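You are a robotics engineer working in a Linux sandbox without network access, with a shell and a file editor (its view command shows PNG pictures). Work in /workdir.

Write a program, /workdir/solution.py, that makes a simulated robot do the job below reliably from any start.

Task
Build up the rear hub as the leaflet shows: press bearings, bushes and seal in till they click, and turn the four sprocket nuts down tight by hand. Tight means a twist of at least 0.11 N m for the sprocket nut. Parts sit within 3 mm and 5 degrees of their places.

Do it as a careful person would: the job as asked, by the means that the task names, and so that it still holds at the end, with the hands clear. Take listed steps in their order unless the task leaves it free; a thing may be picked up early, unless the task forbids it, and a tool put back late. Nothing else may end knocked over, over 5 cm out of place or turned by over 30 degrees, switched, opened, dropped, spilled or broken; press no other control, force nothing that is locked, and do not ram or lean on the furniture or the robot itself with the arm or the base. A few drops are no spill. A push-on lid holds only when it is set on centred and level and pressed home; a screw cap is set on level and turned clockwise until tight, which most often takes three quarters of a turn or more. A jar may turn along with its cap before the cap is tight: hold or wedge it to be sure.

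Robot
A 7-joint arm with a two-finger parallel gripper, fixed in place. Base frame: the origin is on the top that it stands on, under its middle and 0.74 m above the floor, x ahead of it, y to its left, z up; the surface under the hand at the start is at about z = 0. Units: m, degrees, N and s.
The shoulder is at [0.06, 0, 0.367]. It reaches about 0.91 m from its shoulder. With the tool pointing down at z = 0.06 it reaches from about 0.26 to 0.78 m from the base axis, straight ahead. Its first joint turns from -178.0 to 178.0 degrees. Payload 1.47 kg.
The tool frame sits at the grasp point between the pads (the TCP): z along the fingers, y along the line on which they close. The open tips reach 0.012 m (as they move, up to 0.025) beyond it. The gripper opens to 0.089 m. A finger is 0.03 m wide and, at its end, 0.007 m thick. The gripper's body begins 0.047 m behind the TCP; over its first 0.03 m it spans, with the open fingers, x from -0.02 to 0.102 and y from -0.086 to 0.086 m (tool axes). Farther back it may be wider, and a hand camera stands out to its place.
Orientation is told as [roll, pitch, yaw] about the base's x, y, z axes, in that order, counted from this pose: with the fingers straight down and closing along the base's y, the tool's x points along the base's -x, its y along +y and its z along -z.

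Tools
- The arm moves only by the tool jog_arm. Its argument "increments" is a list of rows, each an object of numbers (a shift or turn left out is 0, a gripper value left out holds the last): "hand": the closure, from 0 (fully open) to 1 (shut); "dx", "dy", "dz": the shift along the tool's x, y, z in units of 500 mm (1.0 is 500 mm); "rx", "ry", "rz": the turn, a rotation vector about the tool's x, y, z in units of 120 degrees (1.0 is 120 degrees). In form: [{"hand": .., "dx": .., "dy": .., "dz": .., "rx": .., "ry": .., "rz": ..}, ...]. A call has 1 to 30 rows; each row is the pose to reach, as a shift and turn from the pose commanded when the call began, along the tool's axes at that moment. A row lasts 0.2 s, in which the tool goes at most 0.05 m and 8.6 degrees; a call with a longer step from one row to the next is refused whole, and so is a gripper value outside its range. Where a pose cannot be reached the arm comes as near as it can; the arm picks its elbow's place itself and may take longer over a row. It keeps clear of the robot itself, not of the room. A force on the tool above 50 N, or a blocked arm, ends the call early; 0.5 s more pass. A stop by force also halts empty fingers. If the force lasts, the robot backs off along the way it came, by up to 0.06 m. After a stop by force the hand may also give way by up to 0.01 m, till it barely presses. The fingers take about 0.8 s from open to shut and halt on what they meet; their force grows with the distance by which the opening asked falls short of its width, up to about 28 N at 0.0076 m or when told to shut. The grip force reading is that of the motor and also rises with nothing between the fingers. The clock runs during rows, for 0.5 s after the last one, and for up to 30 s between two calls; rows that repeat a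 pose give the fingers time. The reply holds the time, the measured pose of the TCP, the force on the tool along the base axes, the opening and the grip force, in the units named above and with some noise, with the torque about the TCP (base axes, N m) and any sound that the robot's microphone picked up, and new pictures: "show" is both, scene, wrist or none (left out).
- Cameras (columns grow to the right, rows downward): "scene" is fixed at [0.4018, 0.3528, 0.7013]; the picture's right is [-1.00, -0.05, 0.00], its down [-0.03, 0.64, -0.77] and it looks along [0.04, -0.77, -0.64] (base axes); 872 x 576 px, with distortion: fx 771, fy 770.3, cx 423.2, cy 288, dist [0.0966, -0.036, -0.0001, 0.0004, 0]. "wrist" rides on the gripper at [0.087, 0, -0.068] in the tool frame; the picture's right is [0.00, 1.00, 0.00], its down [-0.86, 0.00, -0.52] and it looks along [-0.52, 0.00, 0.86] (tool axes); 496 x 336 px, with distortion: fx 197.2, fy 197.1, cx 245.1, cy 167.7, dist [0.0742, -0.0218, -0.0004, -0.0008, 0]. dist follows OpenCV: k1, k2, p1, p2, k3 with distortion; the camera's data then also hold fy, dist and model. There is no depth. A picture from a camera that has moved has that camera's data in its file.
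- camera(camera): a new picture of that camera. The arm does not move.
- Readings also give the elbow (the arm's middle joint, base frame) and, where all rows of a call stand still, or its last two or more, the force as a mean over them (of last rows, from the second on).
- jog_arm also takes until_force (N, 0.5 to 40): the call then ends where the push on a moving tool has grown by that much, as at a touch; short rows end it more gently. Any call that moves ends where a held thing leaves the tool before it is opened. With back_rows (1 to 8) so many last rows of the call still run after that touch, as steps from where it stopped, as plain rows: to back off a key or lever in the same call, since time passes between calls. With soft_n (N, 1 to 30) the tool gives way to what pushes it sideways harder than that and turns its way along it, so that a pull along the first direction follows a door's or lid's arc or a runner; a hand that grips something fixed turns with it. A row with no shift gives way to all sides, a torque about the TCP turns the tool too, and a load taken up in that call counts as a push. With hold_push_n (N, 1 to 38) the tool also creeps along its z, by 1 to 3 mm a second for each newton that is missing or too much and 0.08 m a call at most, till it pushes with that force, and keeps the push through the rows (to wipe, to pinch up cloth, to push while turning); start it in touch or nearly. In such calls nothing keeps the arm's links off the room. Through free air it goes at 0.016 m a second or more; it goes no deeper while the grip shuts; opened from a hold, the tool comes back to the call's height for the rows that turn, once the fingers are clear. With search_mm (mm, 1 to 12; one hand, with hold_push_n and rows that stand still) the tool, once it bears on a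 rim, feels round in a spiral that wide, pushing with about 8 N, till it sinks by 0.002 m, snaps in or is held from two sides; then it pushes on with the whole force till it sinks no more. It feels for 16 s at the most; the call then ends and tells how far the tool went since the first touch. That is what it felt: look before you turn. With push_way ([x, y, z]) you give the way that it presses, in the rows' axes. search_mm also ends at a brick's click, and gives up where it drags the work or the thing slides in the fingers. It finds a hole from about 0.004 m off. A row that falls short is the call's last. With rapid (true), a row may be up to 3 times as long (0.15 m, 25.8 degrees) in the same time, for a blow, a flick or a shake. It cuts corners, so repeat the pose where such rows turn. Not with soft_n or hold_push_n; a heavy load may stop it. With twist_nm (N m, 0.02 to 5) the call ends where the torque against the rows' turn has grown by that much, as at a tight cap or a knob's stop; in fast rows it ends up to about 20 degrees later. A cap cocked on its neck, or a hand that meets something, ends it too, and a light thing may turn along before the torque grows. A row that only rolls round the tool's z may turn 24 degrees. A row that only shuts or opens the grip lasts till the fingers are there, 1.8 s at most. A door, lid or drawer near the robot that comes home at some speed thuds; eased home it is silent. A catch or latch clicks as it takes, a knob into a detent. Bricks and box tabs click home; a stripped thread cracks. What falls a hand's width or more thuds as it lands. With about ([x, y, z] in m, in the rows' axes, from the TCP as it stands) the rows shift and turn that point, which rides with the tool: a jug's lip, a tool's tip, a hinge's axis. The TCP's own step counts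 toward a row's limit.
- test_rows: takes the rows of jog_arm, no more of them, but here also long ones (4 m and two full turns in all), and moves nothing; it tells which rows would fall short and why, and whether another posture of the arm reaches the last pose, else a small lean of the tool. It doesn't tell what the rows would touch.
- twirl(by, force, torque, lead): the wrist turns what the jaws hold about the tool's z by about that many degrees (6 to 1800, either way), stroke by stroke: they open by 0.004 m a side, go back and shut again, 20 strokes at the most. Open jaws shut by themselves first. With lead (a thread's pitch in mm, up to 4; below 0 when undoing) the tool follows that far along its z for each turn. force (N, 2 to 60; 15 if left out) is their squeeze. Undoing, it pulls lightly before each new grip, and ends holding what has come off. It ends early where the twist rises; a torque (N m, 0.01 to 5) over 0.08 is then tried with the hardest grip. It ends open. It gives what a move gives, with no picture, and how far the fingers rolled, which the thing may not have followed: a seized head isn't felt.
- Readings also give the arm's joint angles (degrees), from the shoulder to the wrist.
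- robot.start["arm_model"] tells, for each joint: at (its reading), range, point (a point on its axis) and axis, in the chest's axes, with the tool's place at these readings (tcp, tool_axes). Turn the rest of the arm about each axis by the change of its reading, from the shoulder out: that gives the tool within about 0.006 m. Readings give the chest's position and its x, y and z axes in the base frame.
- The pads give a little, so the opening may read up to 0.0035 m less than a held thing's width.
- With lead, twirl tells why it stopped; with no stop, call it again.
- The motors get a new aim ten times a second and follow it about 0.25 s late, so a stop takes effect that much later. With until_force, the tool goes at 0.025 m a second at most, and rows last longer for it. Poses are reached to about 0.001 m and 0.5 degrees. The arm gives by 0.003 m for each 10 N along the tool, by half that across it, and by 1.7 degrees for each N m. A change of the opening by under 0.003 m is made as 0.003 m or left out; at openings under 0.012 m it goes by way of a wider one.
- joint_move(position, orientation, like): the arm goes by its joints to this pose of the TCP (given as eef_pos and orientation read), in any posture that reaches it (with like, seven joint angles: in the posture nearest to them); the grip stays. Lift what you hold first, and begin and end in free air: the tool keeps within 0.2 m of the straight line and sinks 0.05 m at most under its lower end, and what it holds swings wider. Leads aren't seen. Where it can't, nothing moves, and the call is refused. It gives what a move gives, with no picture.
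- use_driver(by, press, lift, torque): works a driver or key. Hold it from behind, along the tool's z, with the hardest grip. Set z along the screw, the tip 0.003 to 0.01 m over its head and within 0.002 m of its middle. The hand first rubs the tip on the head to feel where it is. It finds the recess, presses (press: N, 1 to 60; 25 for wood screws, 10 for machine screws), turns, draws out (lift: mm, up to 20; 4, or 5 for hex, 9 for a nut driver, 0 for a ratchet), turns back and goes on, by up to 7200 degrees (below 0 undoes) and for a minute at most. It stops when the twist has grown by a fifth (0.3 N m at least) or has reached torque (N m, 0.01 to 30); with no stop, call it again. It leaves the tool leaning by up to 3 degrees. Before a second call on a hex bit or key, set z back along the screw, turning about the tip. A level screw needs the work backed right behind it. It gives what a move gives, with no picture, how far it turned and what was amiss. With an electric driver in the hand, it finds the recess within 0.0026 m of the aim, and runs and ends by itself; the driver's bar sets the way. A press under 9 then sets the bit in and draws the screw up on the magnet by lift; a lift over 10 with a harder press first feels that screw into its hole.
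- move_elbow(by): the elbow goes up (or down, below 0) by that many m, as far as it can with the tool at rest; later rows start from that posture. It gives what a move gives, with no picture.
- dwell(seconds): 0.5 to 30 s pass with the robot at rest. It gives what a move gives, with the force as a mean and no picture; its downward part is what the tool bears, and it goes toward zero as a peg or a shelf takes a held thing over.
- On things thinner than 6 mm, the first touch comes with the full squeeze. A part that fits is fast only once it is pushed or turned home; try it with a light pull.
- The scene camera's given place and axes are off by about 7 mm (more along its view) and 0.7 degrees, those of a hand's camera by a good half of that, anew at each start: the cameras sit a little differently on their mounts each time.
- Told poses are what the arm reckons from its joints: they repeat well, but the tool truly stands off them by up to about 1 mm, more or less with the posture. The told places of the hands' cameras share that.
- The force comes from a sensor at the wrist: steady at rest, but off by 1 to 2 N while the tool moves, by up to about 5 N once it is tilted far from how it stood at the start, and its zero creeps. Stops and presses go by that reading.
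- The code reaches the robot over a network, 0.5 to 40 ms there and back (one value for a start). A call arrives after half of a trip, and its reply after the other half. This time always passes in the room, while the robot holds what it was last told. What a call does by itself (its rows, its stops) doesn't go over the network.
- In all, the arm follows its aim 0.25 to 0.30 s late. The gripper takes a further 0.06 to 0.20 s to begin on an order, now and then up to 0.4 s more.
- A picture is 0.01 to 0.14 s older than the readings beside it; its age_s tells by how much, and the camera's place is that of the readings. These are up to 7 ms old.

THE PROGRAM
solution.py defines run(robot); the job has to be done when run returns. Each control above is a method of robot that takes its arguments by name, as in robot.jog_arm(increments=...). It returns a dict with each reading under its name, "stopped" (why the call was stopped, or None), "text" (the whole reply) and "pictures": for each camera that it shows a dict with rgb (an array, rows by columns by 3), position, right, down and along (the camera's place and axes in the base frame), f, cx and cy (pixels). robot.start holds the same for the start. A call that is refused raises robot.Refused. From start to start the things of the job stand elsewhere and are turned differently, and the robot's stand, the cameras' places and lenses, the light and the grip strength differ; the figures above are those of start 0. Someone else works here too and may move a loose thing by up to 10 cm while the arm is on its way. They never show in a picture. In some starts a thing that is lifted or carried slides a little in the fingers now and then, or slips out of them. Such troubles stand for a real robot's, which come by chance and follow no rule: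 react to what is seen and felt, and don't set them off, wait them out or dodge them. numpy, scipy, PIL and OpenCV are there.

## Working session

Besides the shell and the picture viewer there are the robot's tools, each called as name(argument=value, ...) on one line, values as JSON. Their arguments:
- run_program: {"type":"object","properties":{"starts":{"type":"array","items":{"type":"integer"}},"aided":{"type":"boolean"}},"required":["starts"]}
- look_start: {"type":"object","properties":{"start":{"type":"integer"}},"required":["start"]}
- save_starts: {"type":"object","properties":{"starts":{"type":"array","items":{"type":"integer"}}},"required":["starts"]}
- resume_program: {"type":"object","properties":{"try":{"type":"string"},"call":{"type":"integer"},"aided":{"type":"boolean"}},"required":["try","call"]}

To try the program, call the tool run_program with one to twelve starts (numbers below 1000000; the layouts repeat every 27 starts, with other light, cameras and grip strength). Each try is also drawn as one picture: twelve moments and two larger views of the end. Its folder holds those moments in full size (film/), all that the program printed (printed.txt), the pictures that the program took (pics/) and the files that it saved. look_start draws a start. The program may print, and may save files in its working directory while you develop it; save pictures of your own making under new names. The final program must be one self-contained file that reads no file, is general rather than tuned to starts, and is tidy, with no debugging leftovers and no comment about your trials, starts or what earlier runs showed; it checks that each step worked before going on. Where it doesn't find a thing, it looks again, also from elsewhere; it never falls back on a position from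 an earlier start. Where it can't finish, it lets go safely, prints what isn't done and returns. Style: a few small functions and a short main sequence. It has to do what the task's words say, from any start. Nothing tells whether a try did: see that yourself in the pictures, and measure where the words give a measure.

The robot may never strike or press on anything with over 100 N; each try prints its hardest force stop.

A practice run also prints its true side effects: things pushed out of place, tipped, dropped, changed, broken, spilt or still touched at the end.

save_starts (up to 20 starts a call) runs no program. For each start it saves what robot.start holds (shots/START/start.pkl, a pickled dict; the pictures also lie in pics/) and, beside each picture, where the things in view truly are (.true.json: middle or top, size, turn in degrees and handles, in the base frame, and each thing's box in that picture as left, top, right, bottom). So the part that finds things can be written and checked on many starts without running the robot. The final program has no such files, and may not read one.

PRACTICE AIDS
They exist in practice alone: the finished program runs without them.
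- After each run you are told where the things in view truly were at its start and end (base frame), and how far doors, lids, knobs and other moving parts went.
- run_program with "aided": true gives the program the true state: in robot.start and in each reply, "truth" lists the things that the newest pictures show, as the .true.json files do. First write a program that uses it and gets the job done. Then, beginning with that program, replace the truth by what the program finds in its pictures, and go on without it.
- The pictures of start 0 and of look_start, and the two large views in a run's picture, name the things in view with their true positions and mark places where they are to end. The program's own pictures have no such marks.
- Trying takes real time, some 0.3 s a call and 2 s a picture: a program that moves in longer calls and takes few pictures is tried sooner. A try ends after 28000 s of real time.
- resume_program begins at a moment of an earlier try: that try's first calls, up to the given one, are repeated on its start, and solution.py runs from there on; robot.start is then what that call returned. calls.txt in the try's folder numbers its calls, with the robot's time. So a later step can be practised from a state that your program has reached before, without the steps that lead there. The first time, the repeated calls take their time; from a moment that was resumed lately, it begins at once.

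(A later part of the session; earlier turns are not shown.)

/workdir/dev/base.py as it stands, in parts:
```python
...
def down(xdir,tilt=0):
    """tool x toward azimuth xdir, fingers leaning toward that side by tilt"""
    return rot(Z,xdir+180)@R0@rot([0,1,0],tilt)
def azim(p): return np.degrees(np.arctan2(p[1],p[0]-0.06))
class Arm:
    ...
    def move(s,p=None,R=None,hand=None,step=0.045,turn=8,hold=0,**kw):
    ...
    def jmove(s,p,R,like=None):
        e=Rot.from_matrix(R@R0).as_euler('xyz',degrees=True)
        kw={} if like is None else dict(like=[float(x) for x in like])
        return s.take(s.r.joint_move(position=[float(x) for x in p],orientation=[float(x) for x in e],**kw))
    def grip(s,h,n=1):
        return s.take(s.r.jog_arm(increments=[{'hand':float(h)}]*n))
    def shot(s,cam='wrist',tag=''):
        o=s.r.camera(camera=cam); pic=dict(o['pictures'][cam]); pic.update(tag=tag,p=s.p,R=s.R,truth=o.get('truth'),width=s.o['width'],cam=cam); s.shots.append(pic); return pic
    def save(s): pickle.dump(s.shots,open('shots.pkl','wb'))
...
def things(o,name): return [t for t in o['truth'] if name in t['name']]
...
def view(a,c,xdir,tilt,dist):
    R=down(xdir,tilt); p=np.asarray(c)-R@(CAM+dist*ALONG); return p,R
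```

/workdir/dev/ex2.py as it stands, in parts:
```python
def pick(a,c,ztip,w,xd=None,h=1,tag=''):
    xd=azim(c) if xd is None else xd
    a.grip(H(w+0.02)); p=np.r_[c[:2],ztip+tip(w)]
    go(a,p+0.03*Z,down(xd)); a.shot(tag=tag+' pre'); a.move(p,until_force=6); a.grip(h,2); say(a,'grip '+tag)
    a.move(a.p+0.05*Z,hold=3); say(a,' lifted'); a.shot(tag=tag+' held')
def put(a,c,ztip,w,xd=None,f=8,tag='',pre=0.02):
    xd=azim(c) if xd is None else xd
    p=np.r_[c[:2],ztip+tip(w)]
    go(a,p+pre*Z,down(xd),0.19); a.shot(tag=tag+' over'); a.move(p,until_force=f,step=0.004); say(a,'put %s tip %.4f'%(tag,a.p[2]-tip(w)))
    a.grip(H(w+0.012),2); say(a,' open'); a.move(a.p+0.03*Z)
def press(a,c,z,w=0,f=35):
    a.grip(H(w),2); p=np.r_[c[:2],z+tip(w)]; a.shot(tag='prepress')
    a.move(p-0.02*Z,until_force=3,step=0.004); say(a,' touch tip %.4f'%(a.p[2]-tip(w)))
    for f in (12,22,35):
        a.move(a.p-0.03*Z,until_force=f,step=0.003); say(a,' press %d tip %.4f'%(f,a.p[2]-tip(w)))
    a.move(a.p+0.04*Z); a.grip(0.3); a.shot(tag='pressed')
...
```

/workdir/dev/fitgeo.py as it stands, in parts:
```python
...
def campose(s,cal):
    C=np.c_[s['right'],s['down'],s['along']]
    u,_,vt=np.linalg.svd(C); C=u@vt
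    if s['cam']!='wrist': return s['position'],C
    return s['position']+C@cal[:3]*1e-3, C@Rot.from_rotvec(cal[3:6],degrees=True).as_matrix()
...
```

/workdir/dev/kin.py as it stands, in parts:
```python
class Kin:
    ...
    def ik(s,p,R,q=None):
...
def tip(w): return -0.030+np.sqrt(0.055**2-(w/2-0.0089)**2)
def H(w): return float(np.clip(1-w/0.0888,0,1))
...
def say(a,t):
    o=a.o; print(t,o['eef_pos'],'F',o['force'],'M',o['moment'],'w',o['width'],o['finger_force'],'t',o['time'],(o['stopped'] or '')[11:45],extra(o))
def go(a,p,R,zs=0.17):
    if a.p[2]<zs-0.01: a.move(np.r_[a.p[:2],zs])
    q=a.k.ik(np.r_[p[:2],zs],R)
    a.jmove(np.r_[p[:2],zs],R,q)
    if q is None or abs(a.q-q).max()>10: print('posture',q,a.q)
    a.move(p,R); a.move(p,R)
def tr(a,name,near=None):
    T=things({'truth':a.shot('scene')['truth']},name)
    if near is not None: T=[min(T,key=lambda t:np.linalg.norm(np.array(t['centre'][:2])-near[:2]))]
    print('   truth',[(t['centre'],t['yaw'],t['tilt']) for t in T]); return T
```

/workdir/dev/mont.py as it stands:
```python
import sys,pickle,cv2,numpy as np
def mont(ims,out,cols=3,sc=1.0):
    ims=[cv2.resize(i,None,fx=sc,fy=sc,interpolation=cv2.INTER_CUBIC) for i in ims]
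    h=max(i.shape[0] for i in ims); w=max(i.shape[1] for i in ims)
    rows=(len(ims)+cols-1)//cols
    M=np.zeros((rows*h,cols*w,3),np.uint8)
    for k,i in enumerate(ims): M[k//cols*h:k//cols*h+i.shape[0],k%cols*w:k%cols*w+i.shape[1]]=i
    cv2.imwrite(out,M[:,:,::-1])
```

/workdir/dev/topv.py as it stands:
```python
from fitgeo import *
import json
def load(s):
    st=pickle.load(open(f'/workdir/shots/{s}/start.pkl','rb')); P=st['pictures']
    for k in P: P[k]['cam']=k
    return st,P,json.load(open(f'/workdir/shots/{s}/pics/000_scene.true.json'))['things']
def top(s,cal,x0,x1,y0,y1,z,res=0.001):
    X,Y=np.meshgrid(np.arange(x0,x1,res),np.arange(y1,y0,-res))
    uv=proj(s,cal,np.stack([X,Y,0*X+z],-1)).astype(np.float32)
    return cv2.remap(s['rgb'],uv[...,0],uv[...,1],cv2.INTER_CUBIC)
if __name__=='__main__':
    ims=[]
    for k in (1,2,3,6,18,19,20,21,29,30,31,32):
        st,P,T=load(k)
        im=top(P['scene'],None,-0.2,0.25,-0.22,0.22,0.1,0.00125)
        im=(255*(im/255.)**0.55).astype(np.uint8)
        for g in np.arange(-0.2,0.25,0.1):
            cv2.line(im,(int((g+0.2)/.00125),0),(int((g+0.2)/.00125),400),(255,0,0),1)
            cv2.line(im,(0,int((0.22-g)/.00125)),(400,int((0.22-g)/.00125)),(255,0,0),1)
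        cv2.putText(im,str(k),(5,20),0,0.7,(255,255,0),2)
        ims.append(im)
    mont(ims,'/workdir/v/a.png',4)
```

run_program(starts=[9], aided=true)

```text
start 9: the program crashed; ended at 163 s after 143 calls; force stops 0; side effects: none; picture: runs/006_start9/film.png
truly, at the start (base frame, m): rear hub middle [0.404, -0.281, 0.056], turned 39.0 degrees; dark spacer tube middle [0.431, -0.454, 0.043], turned -148.0 degrees; sprocket carrier middle [0.566, -0.452, 0.043], turned -45.0 degrees; short axle collar middle [0.294, -0.448, 0.03], turned -45.0 degrees; gold chain sprocket middle [0.241, -0.162, 0.035], turned -45.0 degrees; orange wheel bearing middle [0.354, -0.44, 0.024], turned 41.0 degrees; rubber drive bush middle [0.318, -0.491, 0.028], turned -15.0 degrees; rubber drive bush middle [0.391, -0.52, 0.028], turned -92.0 degrees; rubber drive bush middle [0.405, -0.617, 0.028], turned -129.0 degrees; rubber drive bush middle [0.438, -0.638, 0.028], turned -49.0 degrees; blue carrier bearing middle [0.464, -0.526, 0.025], turned -45.0 degrees; brown dust seal middle [0.519, -0.581, 0.022], turned -45.0 degrees; sprocket nut middle [0.084, -0.234, 0.024], turned -45.0 degrees; sprocket nut middle [0.125, -0.303, 0.024], turned 109.0 degrees; sprocket nut middle [0.121, -0.356, 0.006], turned 140.0 degrees; sprocket nut middle [0.19, -0.374, 0.024], turned 1.0 degrees
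truly, at the end (base frame, m): rear hub middle [0.404, -0.281, 0.056], turned 39.0 degrees; dark spacer tube middle [0.404, -0.282, 0.055], turned -142.0 degrees; sprocket carrier middle [0.566, -0.452, 0.043], turned -45.0 degrees; short axle collar middle [0.294, -0.448, 0.03], turned -45.0 degrees; gold chain sprocket middle [0.241, -0.162, 0.035], turned -45.0 degrees; orange wheel bearing middle [0.404, -0.281, 0.087], turned 59.0 degrees; rubber drive bush middle [0.408, -0.238, 0.085], turned 12.0 degrees; rubber drive bush middle [0.361, -0.277, 0.085], turned -75.0 degrees; rubber drive bush middle [0.4, -0.324, 0.085], turned -116.0 degrees; rubber drive bush middle [0.438, -0.638, 0.028], turned -49.0 degrees; blue carrier bearing middle [0.464, -0.526, 0.025], turned -45.0 degrees; brown dust seal middle [0.519, -0.581, 0.022], turned -45.0 degrees; sprocket nut middle [0.084, -0.234, 0.024], turned -45.0 degrees; sprocket nut middle [0.125, -0.303, 0.024], turned 109.0 degrees; sprocket nut middle [0.121, -0.356, 0.006], turned 140.0 degrees; sprocket nut middle [0.19, -0.374, 0.024], turned 1.0 degrees
orce on the tool chang 
 press 22 tip 0.0965 [0.3618, -0.2777, 0.1208] F [-0.3, 0.7, 2.2] M [-0.04, 0.06, -0.01] w 0.0 22.8 t 126.7 row 5: the force on the tool chang 
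 press 35 tip 0.0954 [0.3617, -0.2767, 0.1197] F [-1.3, 1.3, 3.0] M [0.01, 0.02, -0.01] w 0.0 22.0 t 128.5 row 6: the force on the tool chang heard: snap
grip bush [0.4054, -0.6173, 0.0533] F [0.1, 0.2, 0.2] M [-0.02, 0.01, -0.01] w 0.0239 27.9 t 140.5  
 lifted [0.4054, -0.6169, 0.1033] F [0.2, 0.3, -0.1] M [-0.04, 0.04, 0.0] w 0.0239 28.4 t 142.0  
put bush tip 0.0949 [0.4, -0.3242, 0.1198] F [-0.1, 0.4, 0.0] M [-0.04, 0.04, -0.01] w 0.0239 27.7 t 148.7  
 open [0.4, -0.3243, 0.1198] F [0.3, 0.2, 0.0] M [-0.02, 0.04, -0.01] w 0.0373 0.1 t 149.8  
 touch tip 0.0965 [0.4003, -0.3247, 0.1208] F [0.4, 0.5, 0.5] M [-0.04, 0.07, 0.01] w 0.0 21.9 t 154.3 row 9: the force on the tool chang 
 press 12 tip 0.0965 [0.4006, -0.3249, 0.1208] F [0.0, 0.5, 1.5] M [-0.02, 0.06, 0.0] w 0.0 22.5 t 155.5 row 3: the force on the tool chang 
 press 22 tip 0.0959 [0.4008, -0.325, 0.1202] F [0.3, 0.3, 0.0] M [-0.04, 0.05, 0.0] w 0.0 21.9 t 157.0 row 5: the force on the tool chang heard: snap
 press 35 tip 0.0954 [0.4004, -0.325, 0.1197] F [0.1, 0.4, 1.0] M [-0.06, 0.05, -0.01] w 0.0 22.0 t 158.9 row 7: the force on the tool chang 
Traceback (most recent call last):
  File "solution.py", line 112, in run
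    pick(a,C('bush',i),0.028,0.025,tag='bush'); put(a,c,0.094,0.025,tag='bush'); press(a,c,0.093)
    ~~~~^^^^^^^^^^^^^^^^^^^^^^^^^^^^^^^^^^^^^^
  File "solution.py", line 87, in pick
    go(a,p+0.03*Z,down(xd)); a.shot(tag=tag+' pre'); a.move(p,until_force=6); a.grip(h,2); say(a,'grip '+tag)
    ~~^^^^^^^^^^^^^^^^^^^^^
  File "solution.py", line 77, in go
    a.jmove(np.r_[p[:2],zs],R,q)
    ~~~~~~~^^^^^^^^^^^^^^^^^^^^^
  File "solution.py", line 33, in jmove
    return s.take(s.r.joint_move(position=[float(x) for x in p],orientation=[float(x) for x in e],**kw))
                  ~~~~~~~~~~~~~~^^^^^^^^^^^^^^^^^^^^^^^^^^^^^^^^^^^^^^^^^^^^^^^^^^^^^^^^^^^^^^^^^^^^^^^
Refused: it found no way there; nothing moved
```

```bash
cd /workdir; d=$(ls -d runs/* | tail -1); echo $d; cut -c1-230 $d/printed.txt | grep -v -e lifted -e ' open' | head -30
```

```text
runs/006_start9
board w=0.000 tip 0.0181 [0.2446, -0.385, 0.0424] F [0.2, 0.3, 0.5] M [-0.02, 0.05, 0.01] w 0.0 22.5 t 8.3 row 8: the force on the tool chang 
board w=0.030 tip 0.0184 [0.2446, -0.3846, 0.0431] F [0.3, 0.2, 0.7] M [-0.02, 0.04, 0.0] w 0.0299 0.0 t 12.1 row 6: the force on the tool chang 
board w=0.060 tip 0.0186 [0.2443, -0.3848, 0.0394] F [0.1, 0.2, 0.8] M [-0.04, 0.01, -0.01] w 0.06 0.2 t 16.2 row 7: the force on the tool chang 
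grip tube [0.4303, -0.4537, 0.0839] F [0.3, 0.3, 0.2] M [-0.04, 0.04, 0.01] w 0.0216 28.2 t 26.3  
put tube tip 0.0942 [0.4038, -0.2813, 0.1192] F [0.3, 0.0, -0.3] M [-0.01, 0.04, 0.0] w 0.0216 27.4 t 35.0  
   truth [([0.404, -0.281, 0.055], -142.0, 0)]
grip orange [0.3531, -0.4409, 0.0477] F [0.3, -0.2, 0.4] M [-0.03, 0.04, -0.01] w 0.0396 28.0 t 46.8  
put orange tip 0.0936 [0.4045, -0.2813, 0.1175] F [-0.8, 0.6, 2.4] M [0.06, 0.01, -0.02] w 0.0396 27.4 t 54.0  
 touch tip 0.0945 [0.4038, -0.2815, 0.1188] F [-1.5, 1.0, 2.6] M [-0.02, 0.1, 0.0] w 0.0 22.1 t 60.4 row 9: the force on the tool chang 
 press 12 tip 0.0946 [0.4044, -0.2814, 0.1189] F [0.1, 0.1, 0.8] M [-0.01, 0.01, -0.01] w 0.0 22.6 t 61.6 row 3: the force on the tool chang 
 press 22 tip 0.0945 [0.4045, -0.2814, 0.1188] F [-0.5, 0.6, 2.0] M [0.0, 0.07, -0.01] w 0.0 22.2 t 63.1 row 5: the force on the tool chang 
 press 35 tip 0.0934 [0.4045, -0.2814, 0.1177] F [-1.2, 1.3, 2.5] M [-0.01, 0.05, -0.02] w 0.0 21.5 t 64.9 row 7: the force on the tool chang heard: snap
   truth [([0.404, -0.281, 0.087], 59.0, 0)]
grip bush [0.318, -0.4911, 0.0527] F [0.0, 0.4, -0.1] M [-0.06, 0.0, -0.01] w 0.0244 27.7 t 76.8  
put bush tip 0.1005 [0.4086, -0.2387, 0.1254] F [-0.1, 1.0, 0.5] M [-0.06, 0.03, -0.02] w 0.0244 27.9 t 86.3 row 5: the force on the tool chang 
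 touch tip 0.0966 [0.4084, -0.239, 0.1209] F [0.2, 0.4, 0.8] M [-0.05, 0.04, -0.01] w 0.0 21.7 t 92.5 row 11: the force on the tool chan 
 press 12 tip 0.0966 [0.4085, -0.2387, 0.1209] F [0.1, 0.5, 1.2] M [-0.03, 0.07, -0.01] w 0.0 21.7 t 93.7 row 4: the force on the tool chang 
 press 22 tip 0.0960 [0.4087, -0.2391, 0.1203] F [0.1, 0.2, -0.2] M [-0.03, 0.02, -0.02] w 0.0 22.7 t 95.2 row 5: the force on the tool chang heard: snap
 press 35 tip 0.0956 [0.4087, -0.2391, 0.1199] F [-0.8, 0.9, 2.4] M [0.0, 0.04, -0.01] w 0.0 21.5 t 97.0 row 6: the force on the tool chang 
grip bush [0.3916, -0.5195, 0.0537] F [-0.6, 0.9, 2.7] M [-0.01, 0.02, -0.02] w 0.0237 27.5 t 110.3  
put bush tip 0.1019 [0.3619, -0.2769, 0.1268] F [0.0, 0.7, 0.4] M [-0.06, 0.05, -0.01] w 0.0237 28.1 t 118.1 row 5: the force on the tool chang 
 touch tip 0.0966 [0.3612, -0.2767, 0.1209] F [0.1, 0.5, 0.6] M [-0.05, 0.03, -0.01] w 0.0 23.0 t 124.0 row 11: the force on the tool chan 
 press 12 tip 0.0965 [0.3615, -0.2771, 0.1208] F [0.2, 0.3, 0.9] M [-0.04, 0.05, 0.0] w 0.0 22.7 t 125.2 row 3: the force on the tool chang 
 press 22 tip 0.0965 [0.3618, -0.2777, 0.1208] F [-0.3, 0.7, 2.2] M [-0.04, 0.06, -0.01] w 0.0 22.8 t 126.7 row 5: the force on the tool chang 
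 press 35 tip 0.0954 [0.3617, -0.2767, 0.1197] F [-1.3, 1.3, 3.0] M [0.01, 0.02, -0.01] w 0.0 22.0 t 128.5 row 6: the force on the tool chang heard: snap
grip bush [0.4054, -0.6173, 0.0533] F [0.1, 0.2, 0.2] M [-0.02, 0.01, -0.01] w 0.0239 27.9 t 140.5  
put bush tip 0.0949 [0.4, -0.3242, 0.1198] F [-0.1, 0.4, 0.0] M [-0.04, 0.04, -0.01] w 0.0239 27.7 t 148.7  
 touch tip 0.0965 [0.4003, -0.3247, 0.1208] F [0.4, 0.5, 0.5] M [-0.04, 0.07, 0.01] w 0.0 21.9 t 154.3 row 9: the force on the tool chang 
 press 12 tip 0.0965 [0.4006, -0.3249, 0.1208] F [0.0, 0.5, 1.5] M [-0.02, 0.06, 0.0] w 0.0 22.5 t 155.5 row 3: the force on the tool chang 
 press 22 tip 0.0959 [0.4008, -0.325, 0.1202] F [0.3, 0.3, 0.0] M [-0.04, 0.05, 0.0] w 0.0 21.9 t 157.0 row 5: the force on the tool chang heard: snap
```

```bash
cd /workdir
cd dev; python3 - <<'E'
from topv import *
def ray(s,uv):
    K=np.array([[s['f'],0,s['cx']],[0,s['fy'],s['cy']],[0,0,1]])
    x=cv2.undistortPoints(np.array([uv],float),K,s['dist']).reshape(-1,2)
    c,C=campose(s,np.zeros(6)); return c,np.c_[x,np.ones(len(x))]@C.T
def onz(s,uv,z):
    c,d=ray(s,uv); return c+d*((z-c[2])/d[:,2])[:,None]
for k,B,L in ((1,[(355,180),(507,156),(646,428),(427,473)],[(533,197),(655,362),(635,57),(815,215)]),(0,[(254,242),(413,161),(779,358),(622,520)],[(493,183),(722,305),(570,-5),(849,85)]),(3,[(995-872,1058-576),(1232-872,775-576),(1404-872,813-576),(1245-872,1149-576)],[(1043-872,953-576),(1175-872,800-576),(873-872,772-576),(1069-872,640-576)])):
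    st,P,T=load(k); s=P['scene']; b=onz(s,B,0.018)
    print('sides',np.round(np.linalg.norm(b-np.roll(b,1,0),axis=1),3)); o=b.mean(0)
    car=[t for t in T if 'carrier' in t['name'] and 'blue' not in t['name']][0]; a=np.radians(car['yaw']); Rb=np.array([[np.cos(a),-np.sin(a),0],[np.sin(a),np.cos(a),0],[0,0,1]])
    o[2]=0
    print('big',[(t['name'][:6],np.round((t['centre']-o)@Rb,3)[:2].tolist()) for t in T if t['size'][0]>0.1])
    lb=onz(s,L[:2],0); print('leaf bottom',np.round((lb-o)@Rb,3).tolist())
    c,d=ray(s,L[2:]); u=Rb[:,0]
    print('leaf top',[np.round((c+d[i]*((lb[i]-c)@u)/(d[i]@u)-o)@Rb,3).tolist() for i in range(2)])
E
```

```text
sides [0.645 0.326 0.652 0.321]
big [('rear h', [0.004, 0.041]), ('sprock', [0.224, 0.067]), ('gold c', [-0.211, 0.04])]
leaf bottom [[-0.208, 0.184, 0.0], [0.215, 0.234, 0.0]]
leaf top [[-0.208, 0.324, 0.278], [0.215, 0.36, 0.285]]
sides [0.657 0.335 0.663 0.333]
big [('rear h', [0.036, 0.072]), ('sprock', [0.245, 0.058]), ('gold c', [-0.189, 0.031])]
leaf bottom [[-0.208, 0.239, 0.0], [0.223, 0.227, 0.0]]
leaf top [[-0.208, 0.393, 0.274], [0.223, 0.403, 0.261]]
sides [0.309 0.638 0.321 0.634]
big [('rear h', [-0.004, 0.066]), ('sprock', [0.217, 0.091]), ('gold c', [-0.219, 0.066])]
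leaf bottom [[-0.155, 0.219, 0.0], [0.232, 0.234, 0.0]]
leaf top [[-0.155, 0.386, 0.246], [0.232, 0.386, 0.263]]
```

```bash
cd /workdir
cat > dev/ex3.py <<'E'
import time
def ok(a,p,R):
    q=a.k.ik(p,R)
    return q if q is not None and 32<q[3]<166 and abs(q[2])<35 and abs(q[4])<100 else None
def goto(a,p,R,q):
    try: a.jmove(p,R,q)
    except a.r.Refused as e: print('refused',p,q); return False
    if abs(a.q-q).max()>12: print('posture',q.round(),a.q)
    return True
def look(a,c,dist,tag,tilts=(31,20,40,10,50,0,60,-10),dx=0,zmin=0.13):
    for t in tilts:
        p,R=view(a,c,azim(c)+dx,t,dist); q=ok(a,p,R)
        if q is not None and p[2]>zmin and goto(a,p,R,q): return a.shot(tag=tag)
    print('no view',tag,c)
def run(robot):
    t0=time.time()
    a=Arm(robot); S=robot.start; a.k=Kin(S)
    C=lambda n,i=0: np.array(things(S,n)[i]['centre'])
    try:
        look(a,np.array([0.52,-0.08,0]),0.55,'high')
        t1=time.time(); a.shot('scene'); t2=time.time(); a.shot(tag='high'); t3=time.time()
        print('t',t1-t0,t2-t1,t3-t2)
        car,spr=C('sprocket carrier'),C('gold'); u=(car-spr)*[1,1,0]; u/=np.linalg.norm(u); v=np.cross(Z,u); o=((car+spr)/2-0.06*v)*[1,1,0]
        hub=np.r_[C('hub')[:2],0.093]
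        look(a,hub,0.19,'hub'); look(a,hub,0.16,'hub',(0,),80); look(a,hub,0.16,'hub',(0,),-80)
        for s in (-0.27,-0.09,0.09,0.27): look(a,o+s*u-0.12*v,0.27,'survey')
        look(a,np.r_[car[:2],0.05],0.19,'carrier',zmin=0.12); look(a,np.r_[spr[:2],0.038],0.2,'sprocket',zmin=0.12)
        odd=[t for t in S['truth'] if t['size'][0]<0.1]
        odd.sort(key=lambda t:-(t['tilt']>0)-(t['foot_top_z'][0]<0.01)-np.random.rand())
        for t in odd[:4]:
            c=np.array(t['centre']); look(a,c,0.19,'near '+t['name'],(10,20,0,31,40,50,-10),zmin=0.1)
        print('total',time.time()-t0,a.o['time'])
    finally:
        for s in a.shots: s['all']=S['truth']
        a.save()
E
cat dev/base.py dev/kin.py dev/ex3.py > solution.py
```

```text
(no output)
```

run_program(starts=[1,2,3,5], aided=true)

```text
start 1: the program ran to its end; ended at 27 s after 28 calls; force stops 0; side effects: none; picture: runs/007_start1/film.png
truly, at the start (base frame, m): rear hub middle [0.39, -0.307, 0.056], turned -45.0 degrees; dark spacer tube middle [0.351, -0.581, 0.025], turned 83.0 degrees; sprocket carrier middle [0.564, -0.444, 0.043], turned -45.0 degrees; short axle collar middle [0.219, -0.459, 0.014], turned 136.0 degrees; gold chain sprocket middle [0.237, -0.156, 0.035], turned -45.0 degrees; orange wheel bearing middle [0.409, -0.466, 0.024], turned -45.0 degrees; rubber drive bush middle [0.34, -0.462, 0.028], turned -6.0 degrees; rubber drive bush middle [0.395, -0.543, 0.028], turned -130.0 degrees; rubber drive bush middle [0.425, -0.578, 0.028], turned -45.0 degrees; rubber drive bush middle [0.508, -0.702, 0.01], turned -169.0 degrees; blue carrier bearing middle [0.462, -0.519, 0.025], turned -45.0 degrees; brown dust seal middle [0.591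, -0.567, 0.018], turned 120.0 degrees; sprocket nut middle [0.129, -0.224, 0.024], turned 165.0 degrees; sprocket nut middle [0.121, -0.269, 0.024], turned -45.0 degrees; sprocket nut middle [0.133, -0.335, 0.024], turned 162.0 degrees; sprocket nut middle [0.233, -0.379, 0.024], turned 25.0 degrees
truly, at the end (base frame, m): rear hub middle [0.39, -0.307, 0.056], turned -45.0 degrees; dark spacer tube middle [0.351, -0.581, 0.025], turned 83.0 degrees; sprocket carrier middle [0.564, -0.444, 0.043], turned -45.0 degrees; short axle collar middle [0.219, -0.459, 0.014], turned 136.0 degrees; gold chain sprocket middle [0.237, -0.156, 0.035], turned -45.0 degrees; orange wheel bearing middle [0.409, -0.466, 0.024], turned -45.0 degrees; rubber drive bush middle [0.34, -0.462, 0.028], turned -6.0 degrees; rubber drive bush middle [0.395, -0.543, 0.028], turned -130.0 degrees; rubber drive bush middle [0.425, -0.578, 0.028], turned -45.0 degrees; rubber drive bush middle [0.508, -0.702, 0.01], turned -169.0 degrees; blue carrier bearing middle [0.462, -0.519, 0.025], turned -45.0 degrees; brown dust seal middle [0.591, -0.567, 0.018], turned 120.0 degrees; sprocket nut middle [0.233, -0.379, 0.024], turned 25.0 degrees; hub parts board middle [0.355, -0.343, 0.016], turned -45.0 degrees
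t 3.5020360946655273 1.3193049430847168 0.5907299518585205
no view near rubber drive bush [ 0.508 -0.702  0.01 ]
total 38.818907022476196 27.1

start 2: the program ran to its end; ended at 28 s after 28 calls; force stops 0; side effects: none; picture: runs/007_start2/film.png
truly, at the start (base frame, m): rear hub middle [0.311, -0.47, 0.056], turned 135.0 degrees; dark spacer tube middle [0.363, -0.261, 0.043], turned 35.0 degrees; sprocket carrier middle [0.138, -0.332, 0.043], turned 135.0 degrees; short axle collar middle [0.602, -0.468, 0.03], turned -78.0 degrees; gold chain sprocket middle [0.463, -0.622, 0.035], turned 135.0 degrees; orange wheel bearing middle [0.294, -0.311, 0.024], turned 135.0 degrees; rubber drive bush middle [0.358, -0.316, 0.028], turned 29.0 degrees; rubber drive bush middle [0.321, -0.242, 0.028], turned 135.0 degrees; rubber drive bush middle [0.33, -0.17, 0.014], turned -141.0 degrees; rubber drive bush middle [0.173, -0.097, 0.012], turned -59.0 degrees; blue carrier bearing middle [0.241, -0.258, 0.025], turned 135.0 degrees; brown dust seal middle [0.157, -0.182, 0.022], turned -158.0 degrees; sprocket nut middle [0.62, -0.55, 0.024], turned 135.0 degrees; sprocket nut middle [0.58, -0.51, 0.024], turned 135.0 degrees; sprocket nut middle [0.552, -0.482, 0.024], turned -162.0 degrees; sprocket nut middle [0.465, -0.38, 0.024], turned -35.0 degrees
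truly, at the end (base frame, m): rear hub middle [0.311, -0.47, 0.056], turned 135.0 degrees; sprocket carrier middle [0.138, -0.332, 0.043], turned 135.0 degrees; short axle collar middle [0.602, -0.468, 0.03], turned -78.0 degrees; gold chain sprocket middle [0.463, -0.622, 0.035], turned 135.0 degrees; orange wheel bearing middle [0.294, -0.311, 0.024], turned 135.0 degrees; rubber drive bush middle [0.33, -0.17, 0.014], turned -141.0 degrees; sprocket nut middle [0.62, -0.55, 0.024], turned 135.0 degrees; sprocket nut middle [0.58, -0.51, 0.024], turned 135.0 degrees; sprocket nut middle [0.552, -0.482, 0.024], turned -162.0 degrees; sprocket nut middle [0.465, -0.38, 0.024], turned -35.0 degrees; hub parts board middle [0.347, -0.435, 0.016], turned 135.0 degrees
t 3.5684080123901367 1.2460815906524658 0.5377898216247559
no view near rubber drive bush [ 0.173 -0.097  0.012]
total 33.852386236190796 27.5

start 3: the program ran to its end; ended at 31 s after 30 calls; force stops 0; side effects: none; picture: runs/007_start3/film.png
truly, at the start (base frame, m): rear hub middle [0.565, -0.098, 0.056], turned 179.0 degrees; dark spacer tube middle [0.555, 0.054, 0.043], turned 172.0 degrees; sprocket carrier middle [0.344, -0.119, 0.043], turned 179.0 degrees; short axle collar middle [0.676, 0.138, 0.014], turned 175.0 degrees; gold chain sprocket middle [0.78, -0.102, 0.035], turned 179.0 degrees; orange wheel bearing middle [0.442, 0.004, 0.024], turned 179.0 degrees; rubber drive bush middle [0.523, 0.111, 0.028], turned -165.0 degrees; rubber drive bush middle [0.466, 0.132, 0.012], turned -2.0 degrees; rubber drive bush middle [0.353, 0.074, 0.028], turned 179.0 degrees; rubber drive bush middle [0.249, 0.074, 0.028], turned 48.0 degrees; blue carrier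 bearing middle [0.367, 0.006, 0.025], turned 179.0 degrees; brown dust seal middle [0.289, 0.007, 0.022], turned 179.0 degrees; sprocket nut middle [0.812, 0.098, 0.024], turned -15.0 degrees; sprocket nut middle [0.76, 0.114, 0.009], turned 1.0 degrees; sprocket nut middle [0.722, 0.041, 0.024], turned 29.0 degrees; sprocket nut middle [0.621, 0.046, 0.024], turned -84.0 degrees
truly, at the end (base frame, m): rear hub middle [0.565, -0.098, 0.056], turned 179.0 degrees; dark spacer tube middle [0.555, 0.054, 0.043], turned 172.0 degrees; sprocket carrier middle [0.344, -0.119, 0.043], turned 179.0 degrees; short axle collar middle [0.676, 0.138, 0.014], turned 175.0 degrees; gold chain sprocket middle [0.78, -0.102, 0.035], turned 179.0 degrees; orange wheel bearing middle [0.442, 0.004, 0.024], turned 179.0 degrees; rubber drive bush middle [0.523, 0.111, 0.028], turned -165.0 degrees; rubber drive bush middle [0.466, 0.132, 0.012], turned -2.0 degrees; rubber drive bush middle [0.353, 0.074, 0.028], turned 179.0 degrees; rubber drive bush middle [0.249, 0.074, 0.028], turned 48.0 degrees; blue carrier bearing middle [0.367, 0.006, 0.025], turned 179.0 degrees; brown dust seal middle [0.289, 0.007, 0.022], turned 179.0 degrees; sprocket nut middle [0.812, 0.098, 0.024], turned -15.0 degrees; sprocket nut middle [0.76, 0.114, 0.009], turned 1.0 degrees; sprocket nut middle [0.722, 0.041, 0.024], turned 29.0 degrees; sprocket nut middle [0.621, 0.046, 0.024], turned -84.0 degrees
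t 3.7507498264312744 1.2261114120483398 0.530623197555542
total 36.376084089279175 30.6

start 5: the program ran to its end; ended at 29 s after 28 calls; force stops 0; side effects: none; picture: runs/007_start5/film.png
truly, at the start (base frame, m): rear hub middle [0.546, 0.102, 0.056], turned -2.0 degrees; dark spacer tube middle [0.479, -0.044, 0.043], turned 175.0 degrees; sprocket carrier middle [0.767, 0.121, 0.043], turned -2.0 degrees; short axle collar middle [0.59, -0.044, 0.03], turned 126.0 degrees; gold chain sprocket middle [0.331, 0.108, 0.035], turned -2.0 degrees; orange wheel bearing middle [0.668, -0.002, 0.024], turned -2.0 degrees; rubber drive bush middle [0.636, -0.069, 0.028], turned -2.0 degrees; rubber drive bush middle [0.712, -0.096, 0.028], turned 147.0 degrees; rubber drive bush middle [0.756, -0.072, 0.028], turned -2.0 degrees; rubber drive bush middle [0.884, -0.106, 0.012], turned -90.0 degrees; blue carrier bearing middle [0.743, -0.004, 0.025], turned -2.0 degrees; brown dust seal middle [0.872, 0.04, 0.017], turned -95.0 degrees; sprocket nut middle [0.289, -0.092, 0.024], turned -170.0 degrees; sprocket nut middle [0.338, -0.042, 0.024], turned 12.0 degrees; sprocket nut middle [0.364, -0.089, 0.024], turned -113.0 degrees; sprocket nut middle [0.494, -0.104, 0.024], turned -140.0 degrees
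truly, at the end (base frame, m): rear hub middle [0.546, 0.102, 0.056], turned -2.0 degrees; dark spacer tube middle [0.479, -0.044, 0.043], turned 175.0 degrees; sprocket carrier middle [0.767, 0.121, 0.043], turned -2.0 degrees; short axle collar middle [0.59, -0.044, 0.03], turned 126.0 degrees; gold chain sprocket middle [0.331, 0.108, 0.035], turned -2.0 degrees; orange wheel bearing middle [0.668, -0.002, 0.024], turned -2.0 degrees; rubber drive bush middle [0.636, -0.069, 0.028], turned -2.0 degrees; rubber drive bush middle [0.712, -0.096, 0.028], turned 147.0 degrees; rubber drive bush middle [0.756, -0.072, 0.028], turned -2.0 degrees; rubber drive bush middle [0.884, -0.106, 0.012], turned -90.0 degrees; blue carrier bearing middle [0.743, -0.004, 0.025], turned -2.0 degrees; brown dust seal middle [0.872, 0.04, 0.017], turned -95.0 degrees; sprocket nut middle [0.289, -0.092, 0.024], turned -170.0 degrees; sprocket nut middle [0.338, -0.042, 0.024], turned 12.0 degrees; sprocket nut middle [0.364, -0.089, 0.024], turned -113.0 degrees; sprocket nut middle [0.494, -0.104, 0.024], turned -140.0 degrees
t 4.636481523513794 1.3096790313720703 0.5870010852813721
no view near rubber drive bush [ 0.884 -0.106  0.012]
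total 42.52001976966858 29.2
```

```bash
cd /workdir; for d in $(ls -d runs/* | tail -4); do echo $d; stat -c '%y' $d/solution.py $d/printed.txt; done
```

```text
runs/007_start1
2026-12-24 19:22:38.353521233 +0000
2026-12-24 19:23:17.909545934 +0000
runs/007_start2
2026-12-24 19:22:40.989762578 +0000
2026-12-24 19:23:15.633545838 +0000
runs/007_start3
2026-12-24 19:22:39.591560738 +0000
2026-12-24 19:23:16.721545884 +0000
runs/007_start5
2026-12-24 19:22:37.390332784 +0000
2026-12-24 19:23:20.685546051 +0000
```

```bash
cd /workdir
python3 - <<'E'
import sys; sys.path.insert(0,'/workdir/dev')
from mont import *
ims=[]
for r in ('007_start1','007_start2','007_start5'):
    S=pickle.load(open(f'/workdir/runs/{r}/shots.pkl','rb'))
    ims+=[S[0]['rgb']]+[s['rgb'] for s in S if s['tag']=='survey'][::3]
mont(ims,'/workdir/v/a.png',3,1.1)
ims=[]
for r in ('007_start1','007_start2','007_start3','007_start5'):
    S=pickle.load(open(f'/workdir/runs/{r}/shots.pkl','rb'))
    ims+=[s['rgb'][128:208,205:285] for s in S if s['tag'].startswith('near')]
mont(ims,'/workdir/v/b.png',5,3.5)
E
```

```text
(no output)
```

View /workdir/v/a.png

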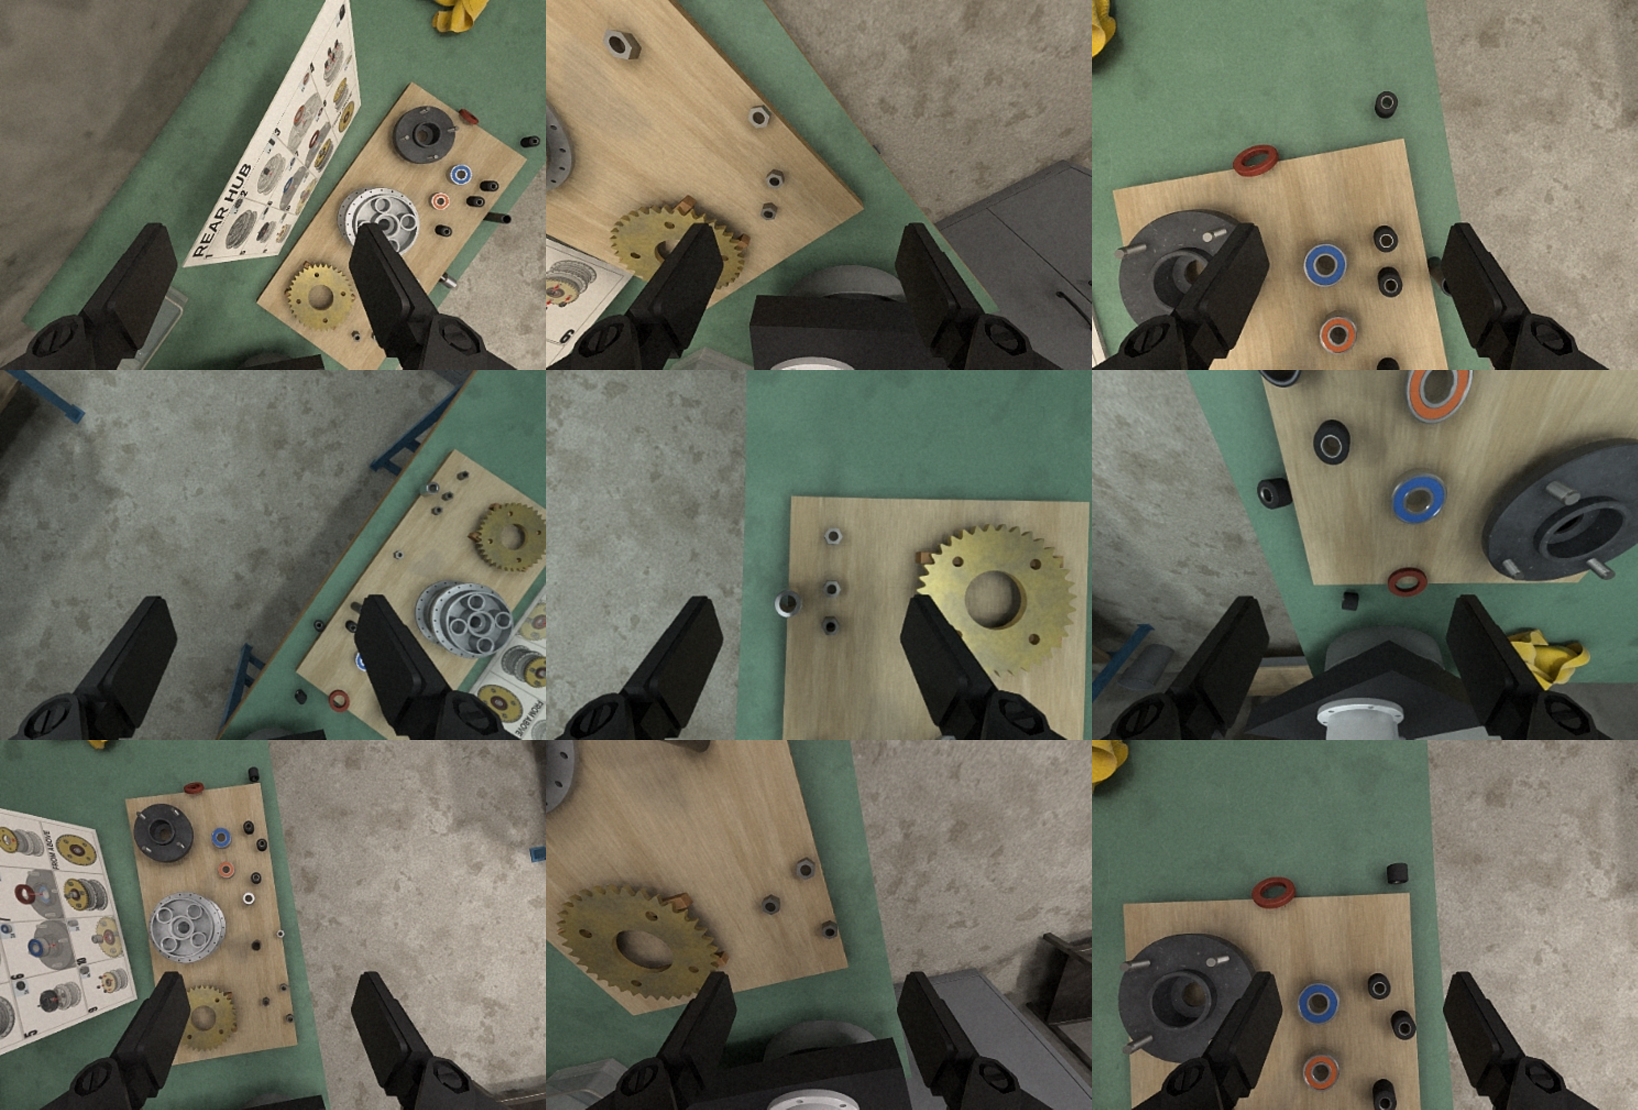

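View /workdir/v/b.png

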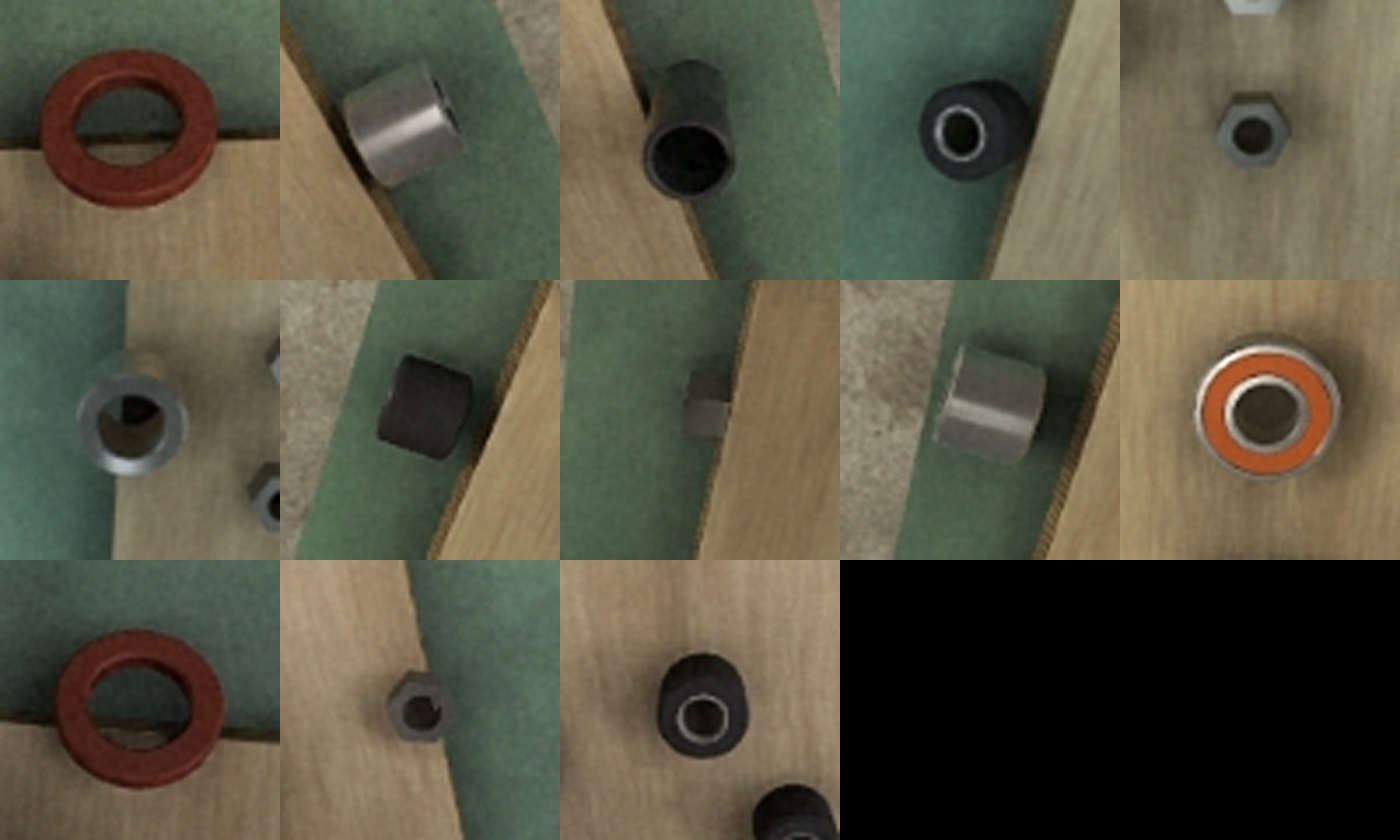

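```bash
cd /workdir; tail -4 runs/006_start9/calls.txt; python3 - <<'E'
import pickle
for r in ('007_start1','007_start2','007_start3','007_start5'):
    S=pickle.load(open(f'/workdir/runs/{r}/shots.pkl','rb'))
    print({str(t) for s in S for t in s['truth'] if t['name'] not in [x['name'] for x in s['all']]}.pop())
E
python3 - <<'E'
s=open('/workdir/dev/ex2.py').read()
s=s[:s.index('def run')].replace("a.move(a.p+0.05*Z,hold=3); say(a,' lifted')","a.move(a.p+0.05*Z,hold=3); print('  load',a.o['force'],a.o['moment'],a.o['width'])").replace("; say(a,' open')","")
s=s.replace("go(a,p+0.03*Z,down(xd));","go(a,p+0.03*Z,down(xd),0.15);").replace("down(xd),0.19)","down(xd),0.21)")
s+='''
def run(robot):
    a=Arm(robot); S=robot.start; a.k=Kin(S)
    try:
        hub=np.array([0.4043,-0.2812,0.093]); hy=39.1
        c=np.array([0.438,-0.638,0.028]); R=down(azim(c),25)
        a.grip(H(0.045)); p=c*[1,1,0]+0.022*Z-R@[-0.015+0.008,0,tip(0.025)]+0.003*Z
        go(a,p+0.03*Z,R,0.13); a.shot(tag='tilt pre'); a.move(p,until_force=6); a.grip(1,2); say(a,'tilt grip'); a.move(a.p+0.04*Z); a.shot(tag='tilt held')
        d=np.array([0.32,-0.49,0.028]); R2=down(azim(d),25); p2=d+R2@R.T@(p-c)
        go(a,p2+0.01*Z,R2,0.13); a.move(p2-0.004*Z,until_force=3,step=0.004); say(a,'staged'); a.grip(H(0.045),2); a.move(a.p+0.04*Z)
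        d=np.array(tr(a,'bush',d)[0]['centre'])
        t=np.radians(hy+45+270); c=hub+0.043*np.array([np.cos(t),np.sin(t),0])
        pick(a,d,0.028,0.025,tag='bush'); put(a,c,0.094,0.025,tag='bush'); press(a,c,0.093)
        pick(a,np.array([0.5662,-0.452,0]),0.047,0.056,xd=-45,tag='carrier')
        go(a,np.r_[hub[:2],0.3],down(hy-90),0.17); a.shot('scene',tag='carrier up')
        put(a,hub,0.1,0.056,xd=hy-90,f=20,tag='carrier',pre=0.04); z=tr(a,'sprocket carrier')[0]['centre'][2]-0.043
        pick(a,np.array([0.464,-0.526,0]),0.026,0.047,xd=hy-90,tag='blue'); put(a,hub,0.057+z,0.047,xd=hy-90,tag='blue'); press(a,hub,0.05+z); tr(a,'blue')
        pick(a,np.array([0.519,-0.581,0]),0.0225,0.047,h=H(0.044),tag='seal') if 0 else None
    finally: a.save()
'''
open('/workdir/dev/ex4.py','w').write(s)
E
cat dev/base.py dev/kin.py dev/ex4.py > solution.py
```

```text
139 161.1 s jog_arm
140 161.1 s camera
141 162.3 s jog_arm
142 163.0 s jog_arm
Traceback (most recent call last):
  File "<stdin>", line 4, in <module>
KeyError: 'pop from an empty set'
```

resume_program(try="runs/006_start9", call=142, aided=true)

```text
start 9: the program ran to its end; ended at 263 s after 93 calls; force stops 0; side effects: none; picture: runs/008_start9/film.png
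truly, at the start (base frame, m): rear hub middle [0.404, -0.281, 0.056], turned 39.0 degrees; dark spacer tube middle [0.431, -0.454, 0.043], turned -148.0 degrees; sprocket carrier middle [0.566, -0.452, 0.043], turned -45.0 degrees; short axle collar middle [0.294, -0.448, 0.03], turned -45.0 degrees; gold chain sprocket middle [0.241, -0.162, 0.035], turned -45.0 degrees; orange wheel bearing middle [0.354, -0.44, 0.024], turned 41.0 degrees; rubber drive bush middle [0.318, -0.491, 0.028], turned -15.0 degrees; rubber drive bush middle [0.391, -0.52, 0.028], turned -92.0 degrees; rubber drive bush middle [0.405, -0.617, 0.028], turned -129.0 degrees; rubber drive bush middle [0.438, -0.638, 0.028], turned -49.0 degrees; blue carrier bearing middle [0.464, -0.526, 0.025], turned -45.0 degrees; brown dust seal middle [0.519, -0.581, 0.022], turned -45.0 degrees; sprocket nut middle [0.084, -0.234, 0.024], turned -45.0 degrees; sprocket nut middle [0.125, -0.303, 0.024], turned 109.0 degrees; sprocket nut middle [0.121, -0.356, 0.006], turned 140.0 degrees; sprocket nut middle [0.19, -0.374, 0.024], turned 1.0 degrees
truly, at the end (base frame, m): rear hub middle [0.404, -0.281, 0.056], turned 39.0 degrees; sprocket carrier middle [0.404, -0.281, 0.104], turned -51.0 degrees; short axle collar middle [0.294, -0.448, 0.03], turned -45.0 degrees; gold chain sprocket middle [0.241, -0.162, 0.035], turned -45.0 degrees; blue carrier bearing middle [0.404, -0.281, 0.12], turned -45.0 degrees; brown dust seal middle [0.519, -0.581, 0.022], turned -45.0 degrees; sprocket nut middle [0.084, -0.234, 0.024], turned -45.0 degrees; sprocket nut middle [0.125, -0.303, 0.024], turned 109.0 degrees; sprocket nut middle [0.121, -0.356, 0.006], turned 140.0 degrees; sprocket nut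 middle [0.19, -0.374, 0.024], turned 1.0 degrees; hub parts board middle [0.358, -0.349, 0.016], turned -45.0 degrees; hub leaflet middle [0.585, -0.133, 0.133], turned -48.0 degrees
tilt grip [0.4359, -0.6348, 0.0505] F [0.4, 0.4, 0.2] M [-0.06, 0.03, -0.03] w 0.0244 27.9 t 170.5  
staged [0.3181, -0.486, 0.0503] F [0.5, 0.4, 0.6] M [-0.03, 0.04, -0.02] w 0.0244 27.9 t 178.7 row 4: the force on the tool chang 
   truth [([0.32, -0.489, 0.028], -51.0, 0)]
grip bush [0.3197, -0.4885, 0.0515] F [0.2, 0.4, -0.3] M [-0.05, 0.03, 0.0] w 0.0244 27.5 t 189.0  
  load [0.1, 0.3, -0.1] [-0.04, 0.02, 0.0] 0.0244
put bush tip 0.0998 [0.4467, -0.2853, 0.1247] F [0.1, 0.7, 0.6] M [-0.02, 0.09, -0.02] w 0.0244 28.1 t 196.5 row 5: the force on the tool chang 
 touch tip 0.1095 [0.4471, -0.2863, 0.1338] F [0.2, 0.0, -0.1] M [0.0, 0.02, -0.01] w 0.0 23.1 t 202.1 row 7: the force on the tool chang 
 press 12 tip 0.0965 [0.4475, -0.2866, 0.1208] F [-0.2, 0.5, 1.6] M [-0.01, 0.05, 0.0] w 0.0 22.1 t 204.2 row 8: the force on the tool chang 
 press 22 tip 0.0958 [0.4476, -0.2864, 0.1201] F [0.2, 0.4, 0.1] M [-0.06, 0.03, -0.01] w 0.0 22.6 t 205.8 row 5: the force on the tool chang heard: snap
 press 35 tip 0.0954 [0.4478, -0.2866, 0.1197] F [0.5, 0.3, 2.0] M [-0.05, 0.03, 0.0] w 0.0 21.9 t 207.7 row 7: the force on the tool chang 
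grip carrier [0.566, -0.4529, 0.0698] F [-0.7, -1.9, 2.0] M [0.02, -0.11, -0.06] w 0.058 28.2 t 218.4  
  load [0.4, 0.5, -6.0] [-0.08, 0.05, -0.01] 0.058
put carrier tip 0.1092 [0.4041, -0.2813, 0.1308] F [0.3, 0.5, -5.0] M [-0.03, 0.03, 0.0] w 0.058 28.0 t 230.7 row 10: the force on the tool chan 
   truth [([0.404, -0.281, 0.104], -51.0, 0)]
grip blue [0.4641, -0.5259, 0.0487] F [0.1, 0.3, 0.3] M [-0.05, 0.01, 0.0] w 0.0465 27.7 t 241.5  
  load [0.5, 0.3, -1.1] [-0.05, 0.08, 0.0] 0.0465
put blue tip 0.1240 [0.4045, -0.2811, 0.147] F [0.2, 0.5, -0.9] M [-0.07, 0.03, -0.01] w 0.0465 27.3 t 250.4 row 6: the force on the tool chang 
 touch tip 0.1308 [0.4046, -0.281, 0.1551] F [-0.4, 1.0, 0.9] M [-0.06, 0.07, -0.01] w 0.0 20.3 t 255.9 row 8: the force on the tool chang 
 press 12 tip 0.1306 [0.4047, -0.2809, 0.1549] F [-0.4, 0.9, 1.3] M [-0.02, 0.08, 0.0] w 0.0 20.6 t 257.1 row 4: the force on the tool chang 
 press 22 tip 0.1304 [0.4046, -0.2807, 0.1547] F [-0.5, 0.9, 1.3] M [-0.02, 0.05, -0.01] w 0.0 20.4 t 258.6 row 5: the force on the tool chang 
 press 35 tip 0.1304 [0.405, -0.2809, 0.1547] F [-1.0, 1.2, 2.5] M [-0.03, 0.03, -0.01] w 0.0 20.4 t 260.3 row 6: the force on the tool chang heard: pop, pop
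   truth [([0.404, -0.281, 0.12], -45.0, 12)]
```

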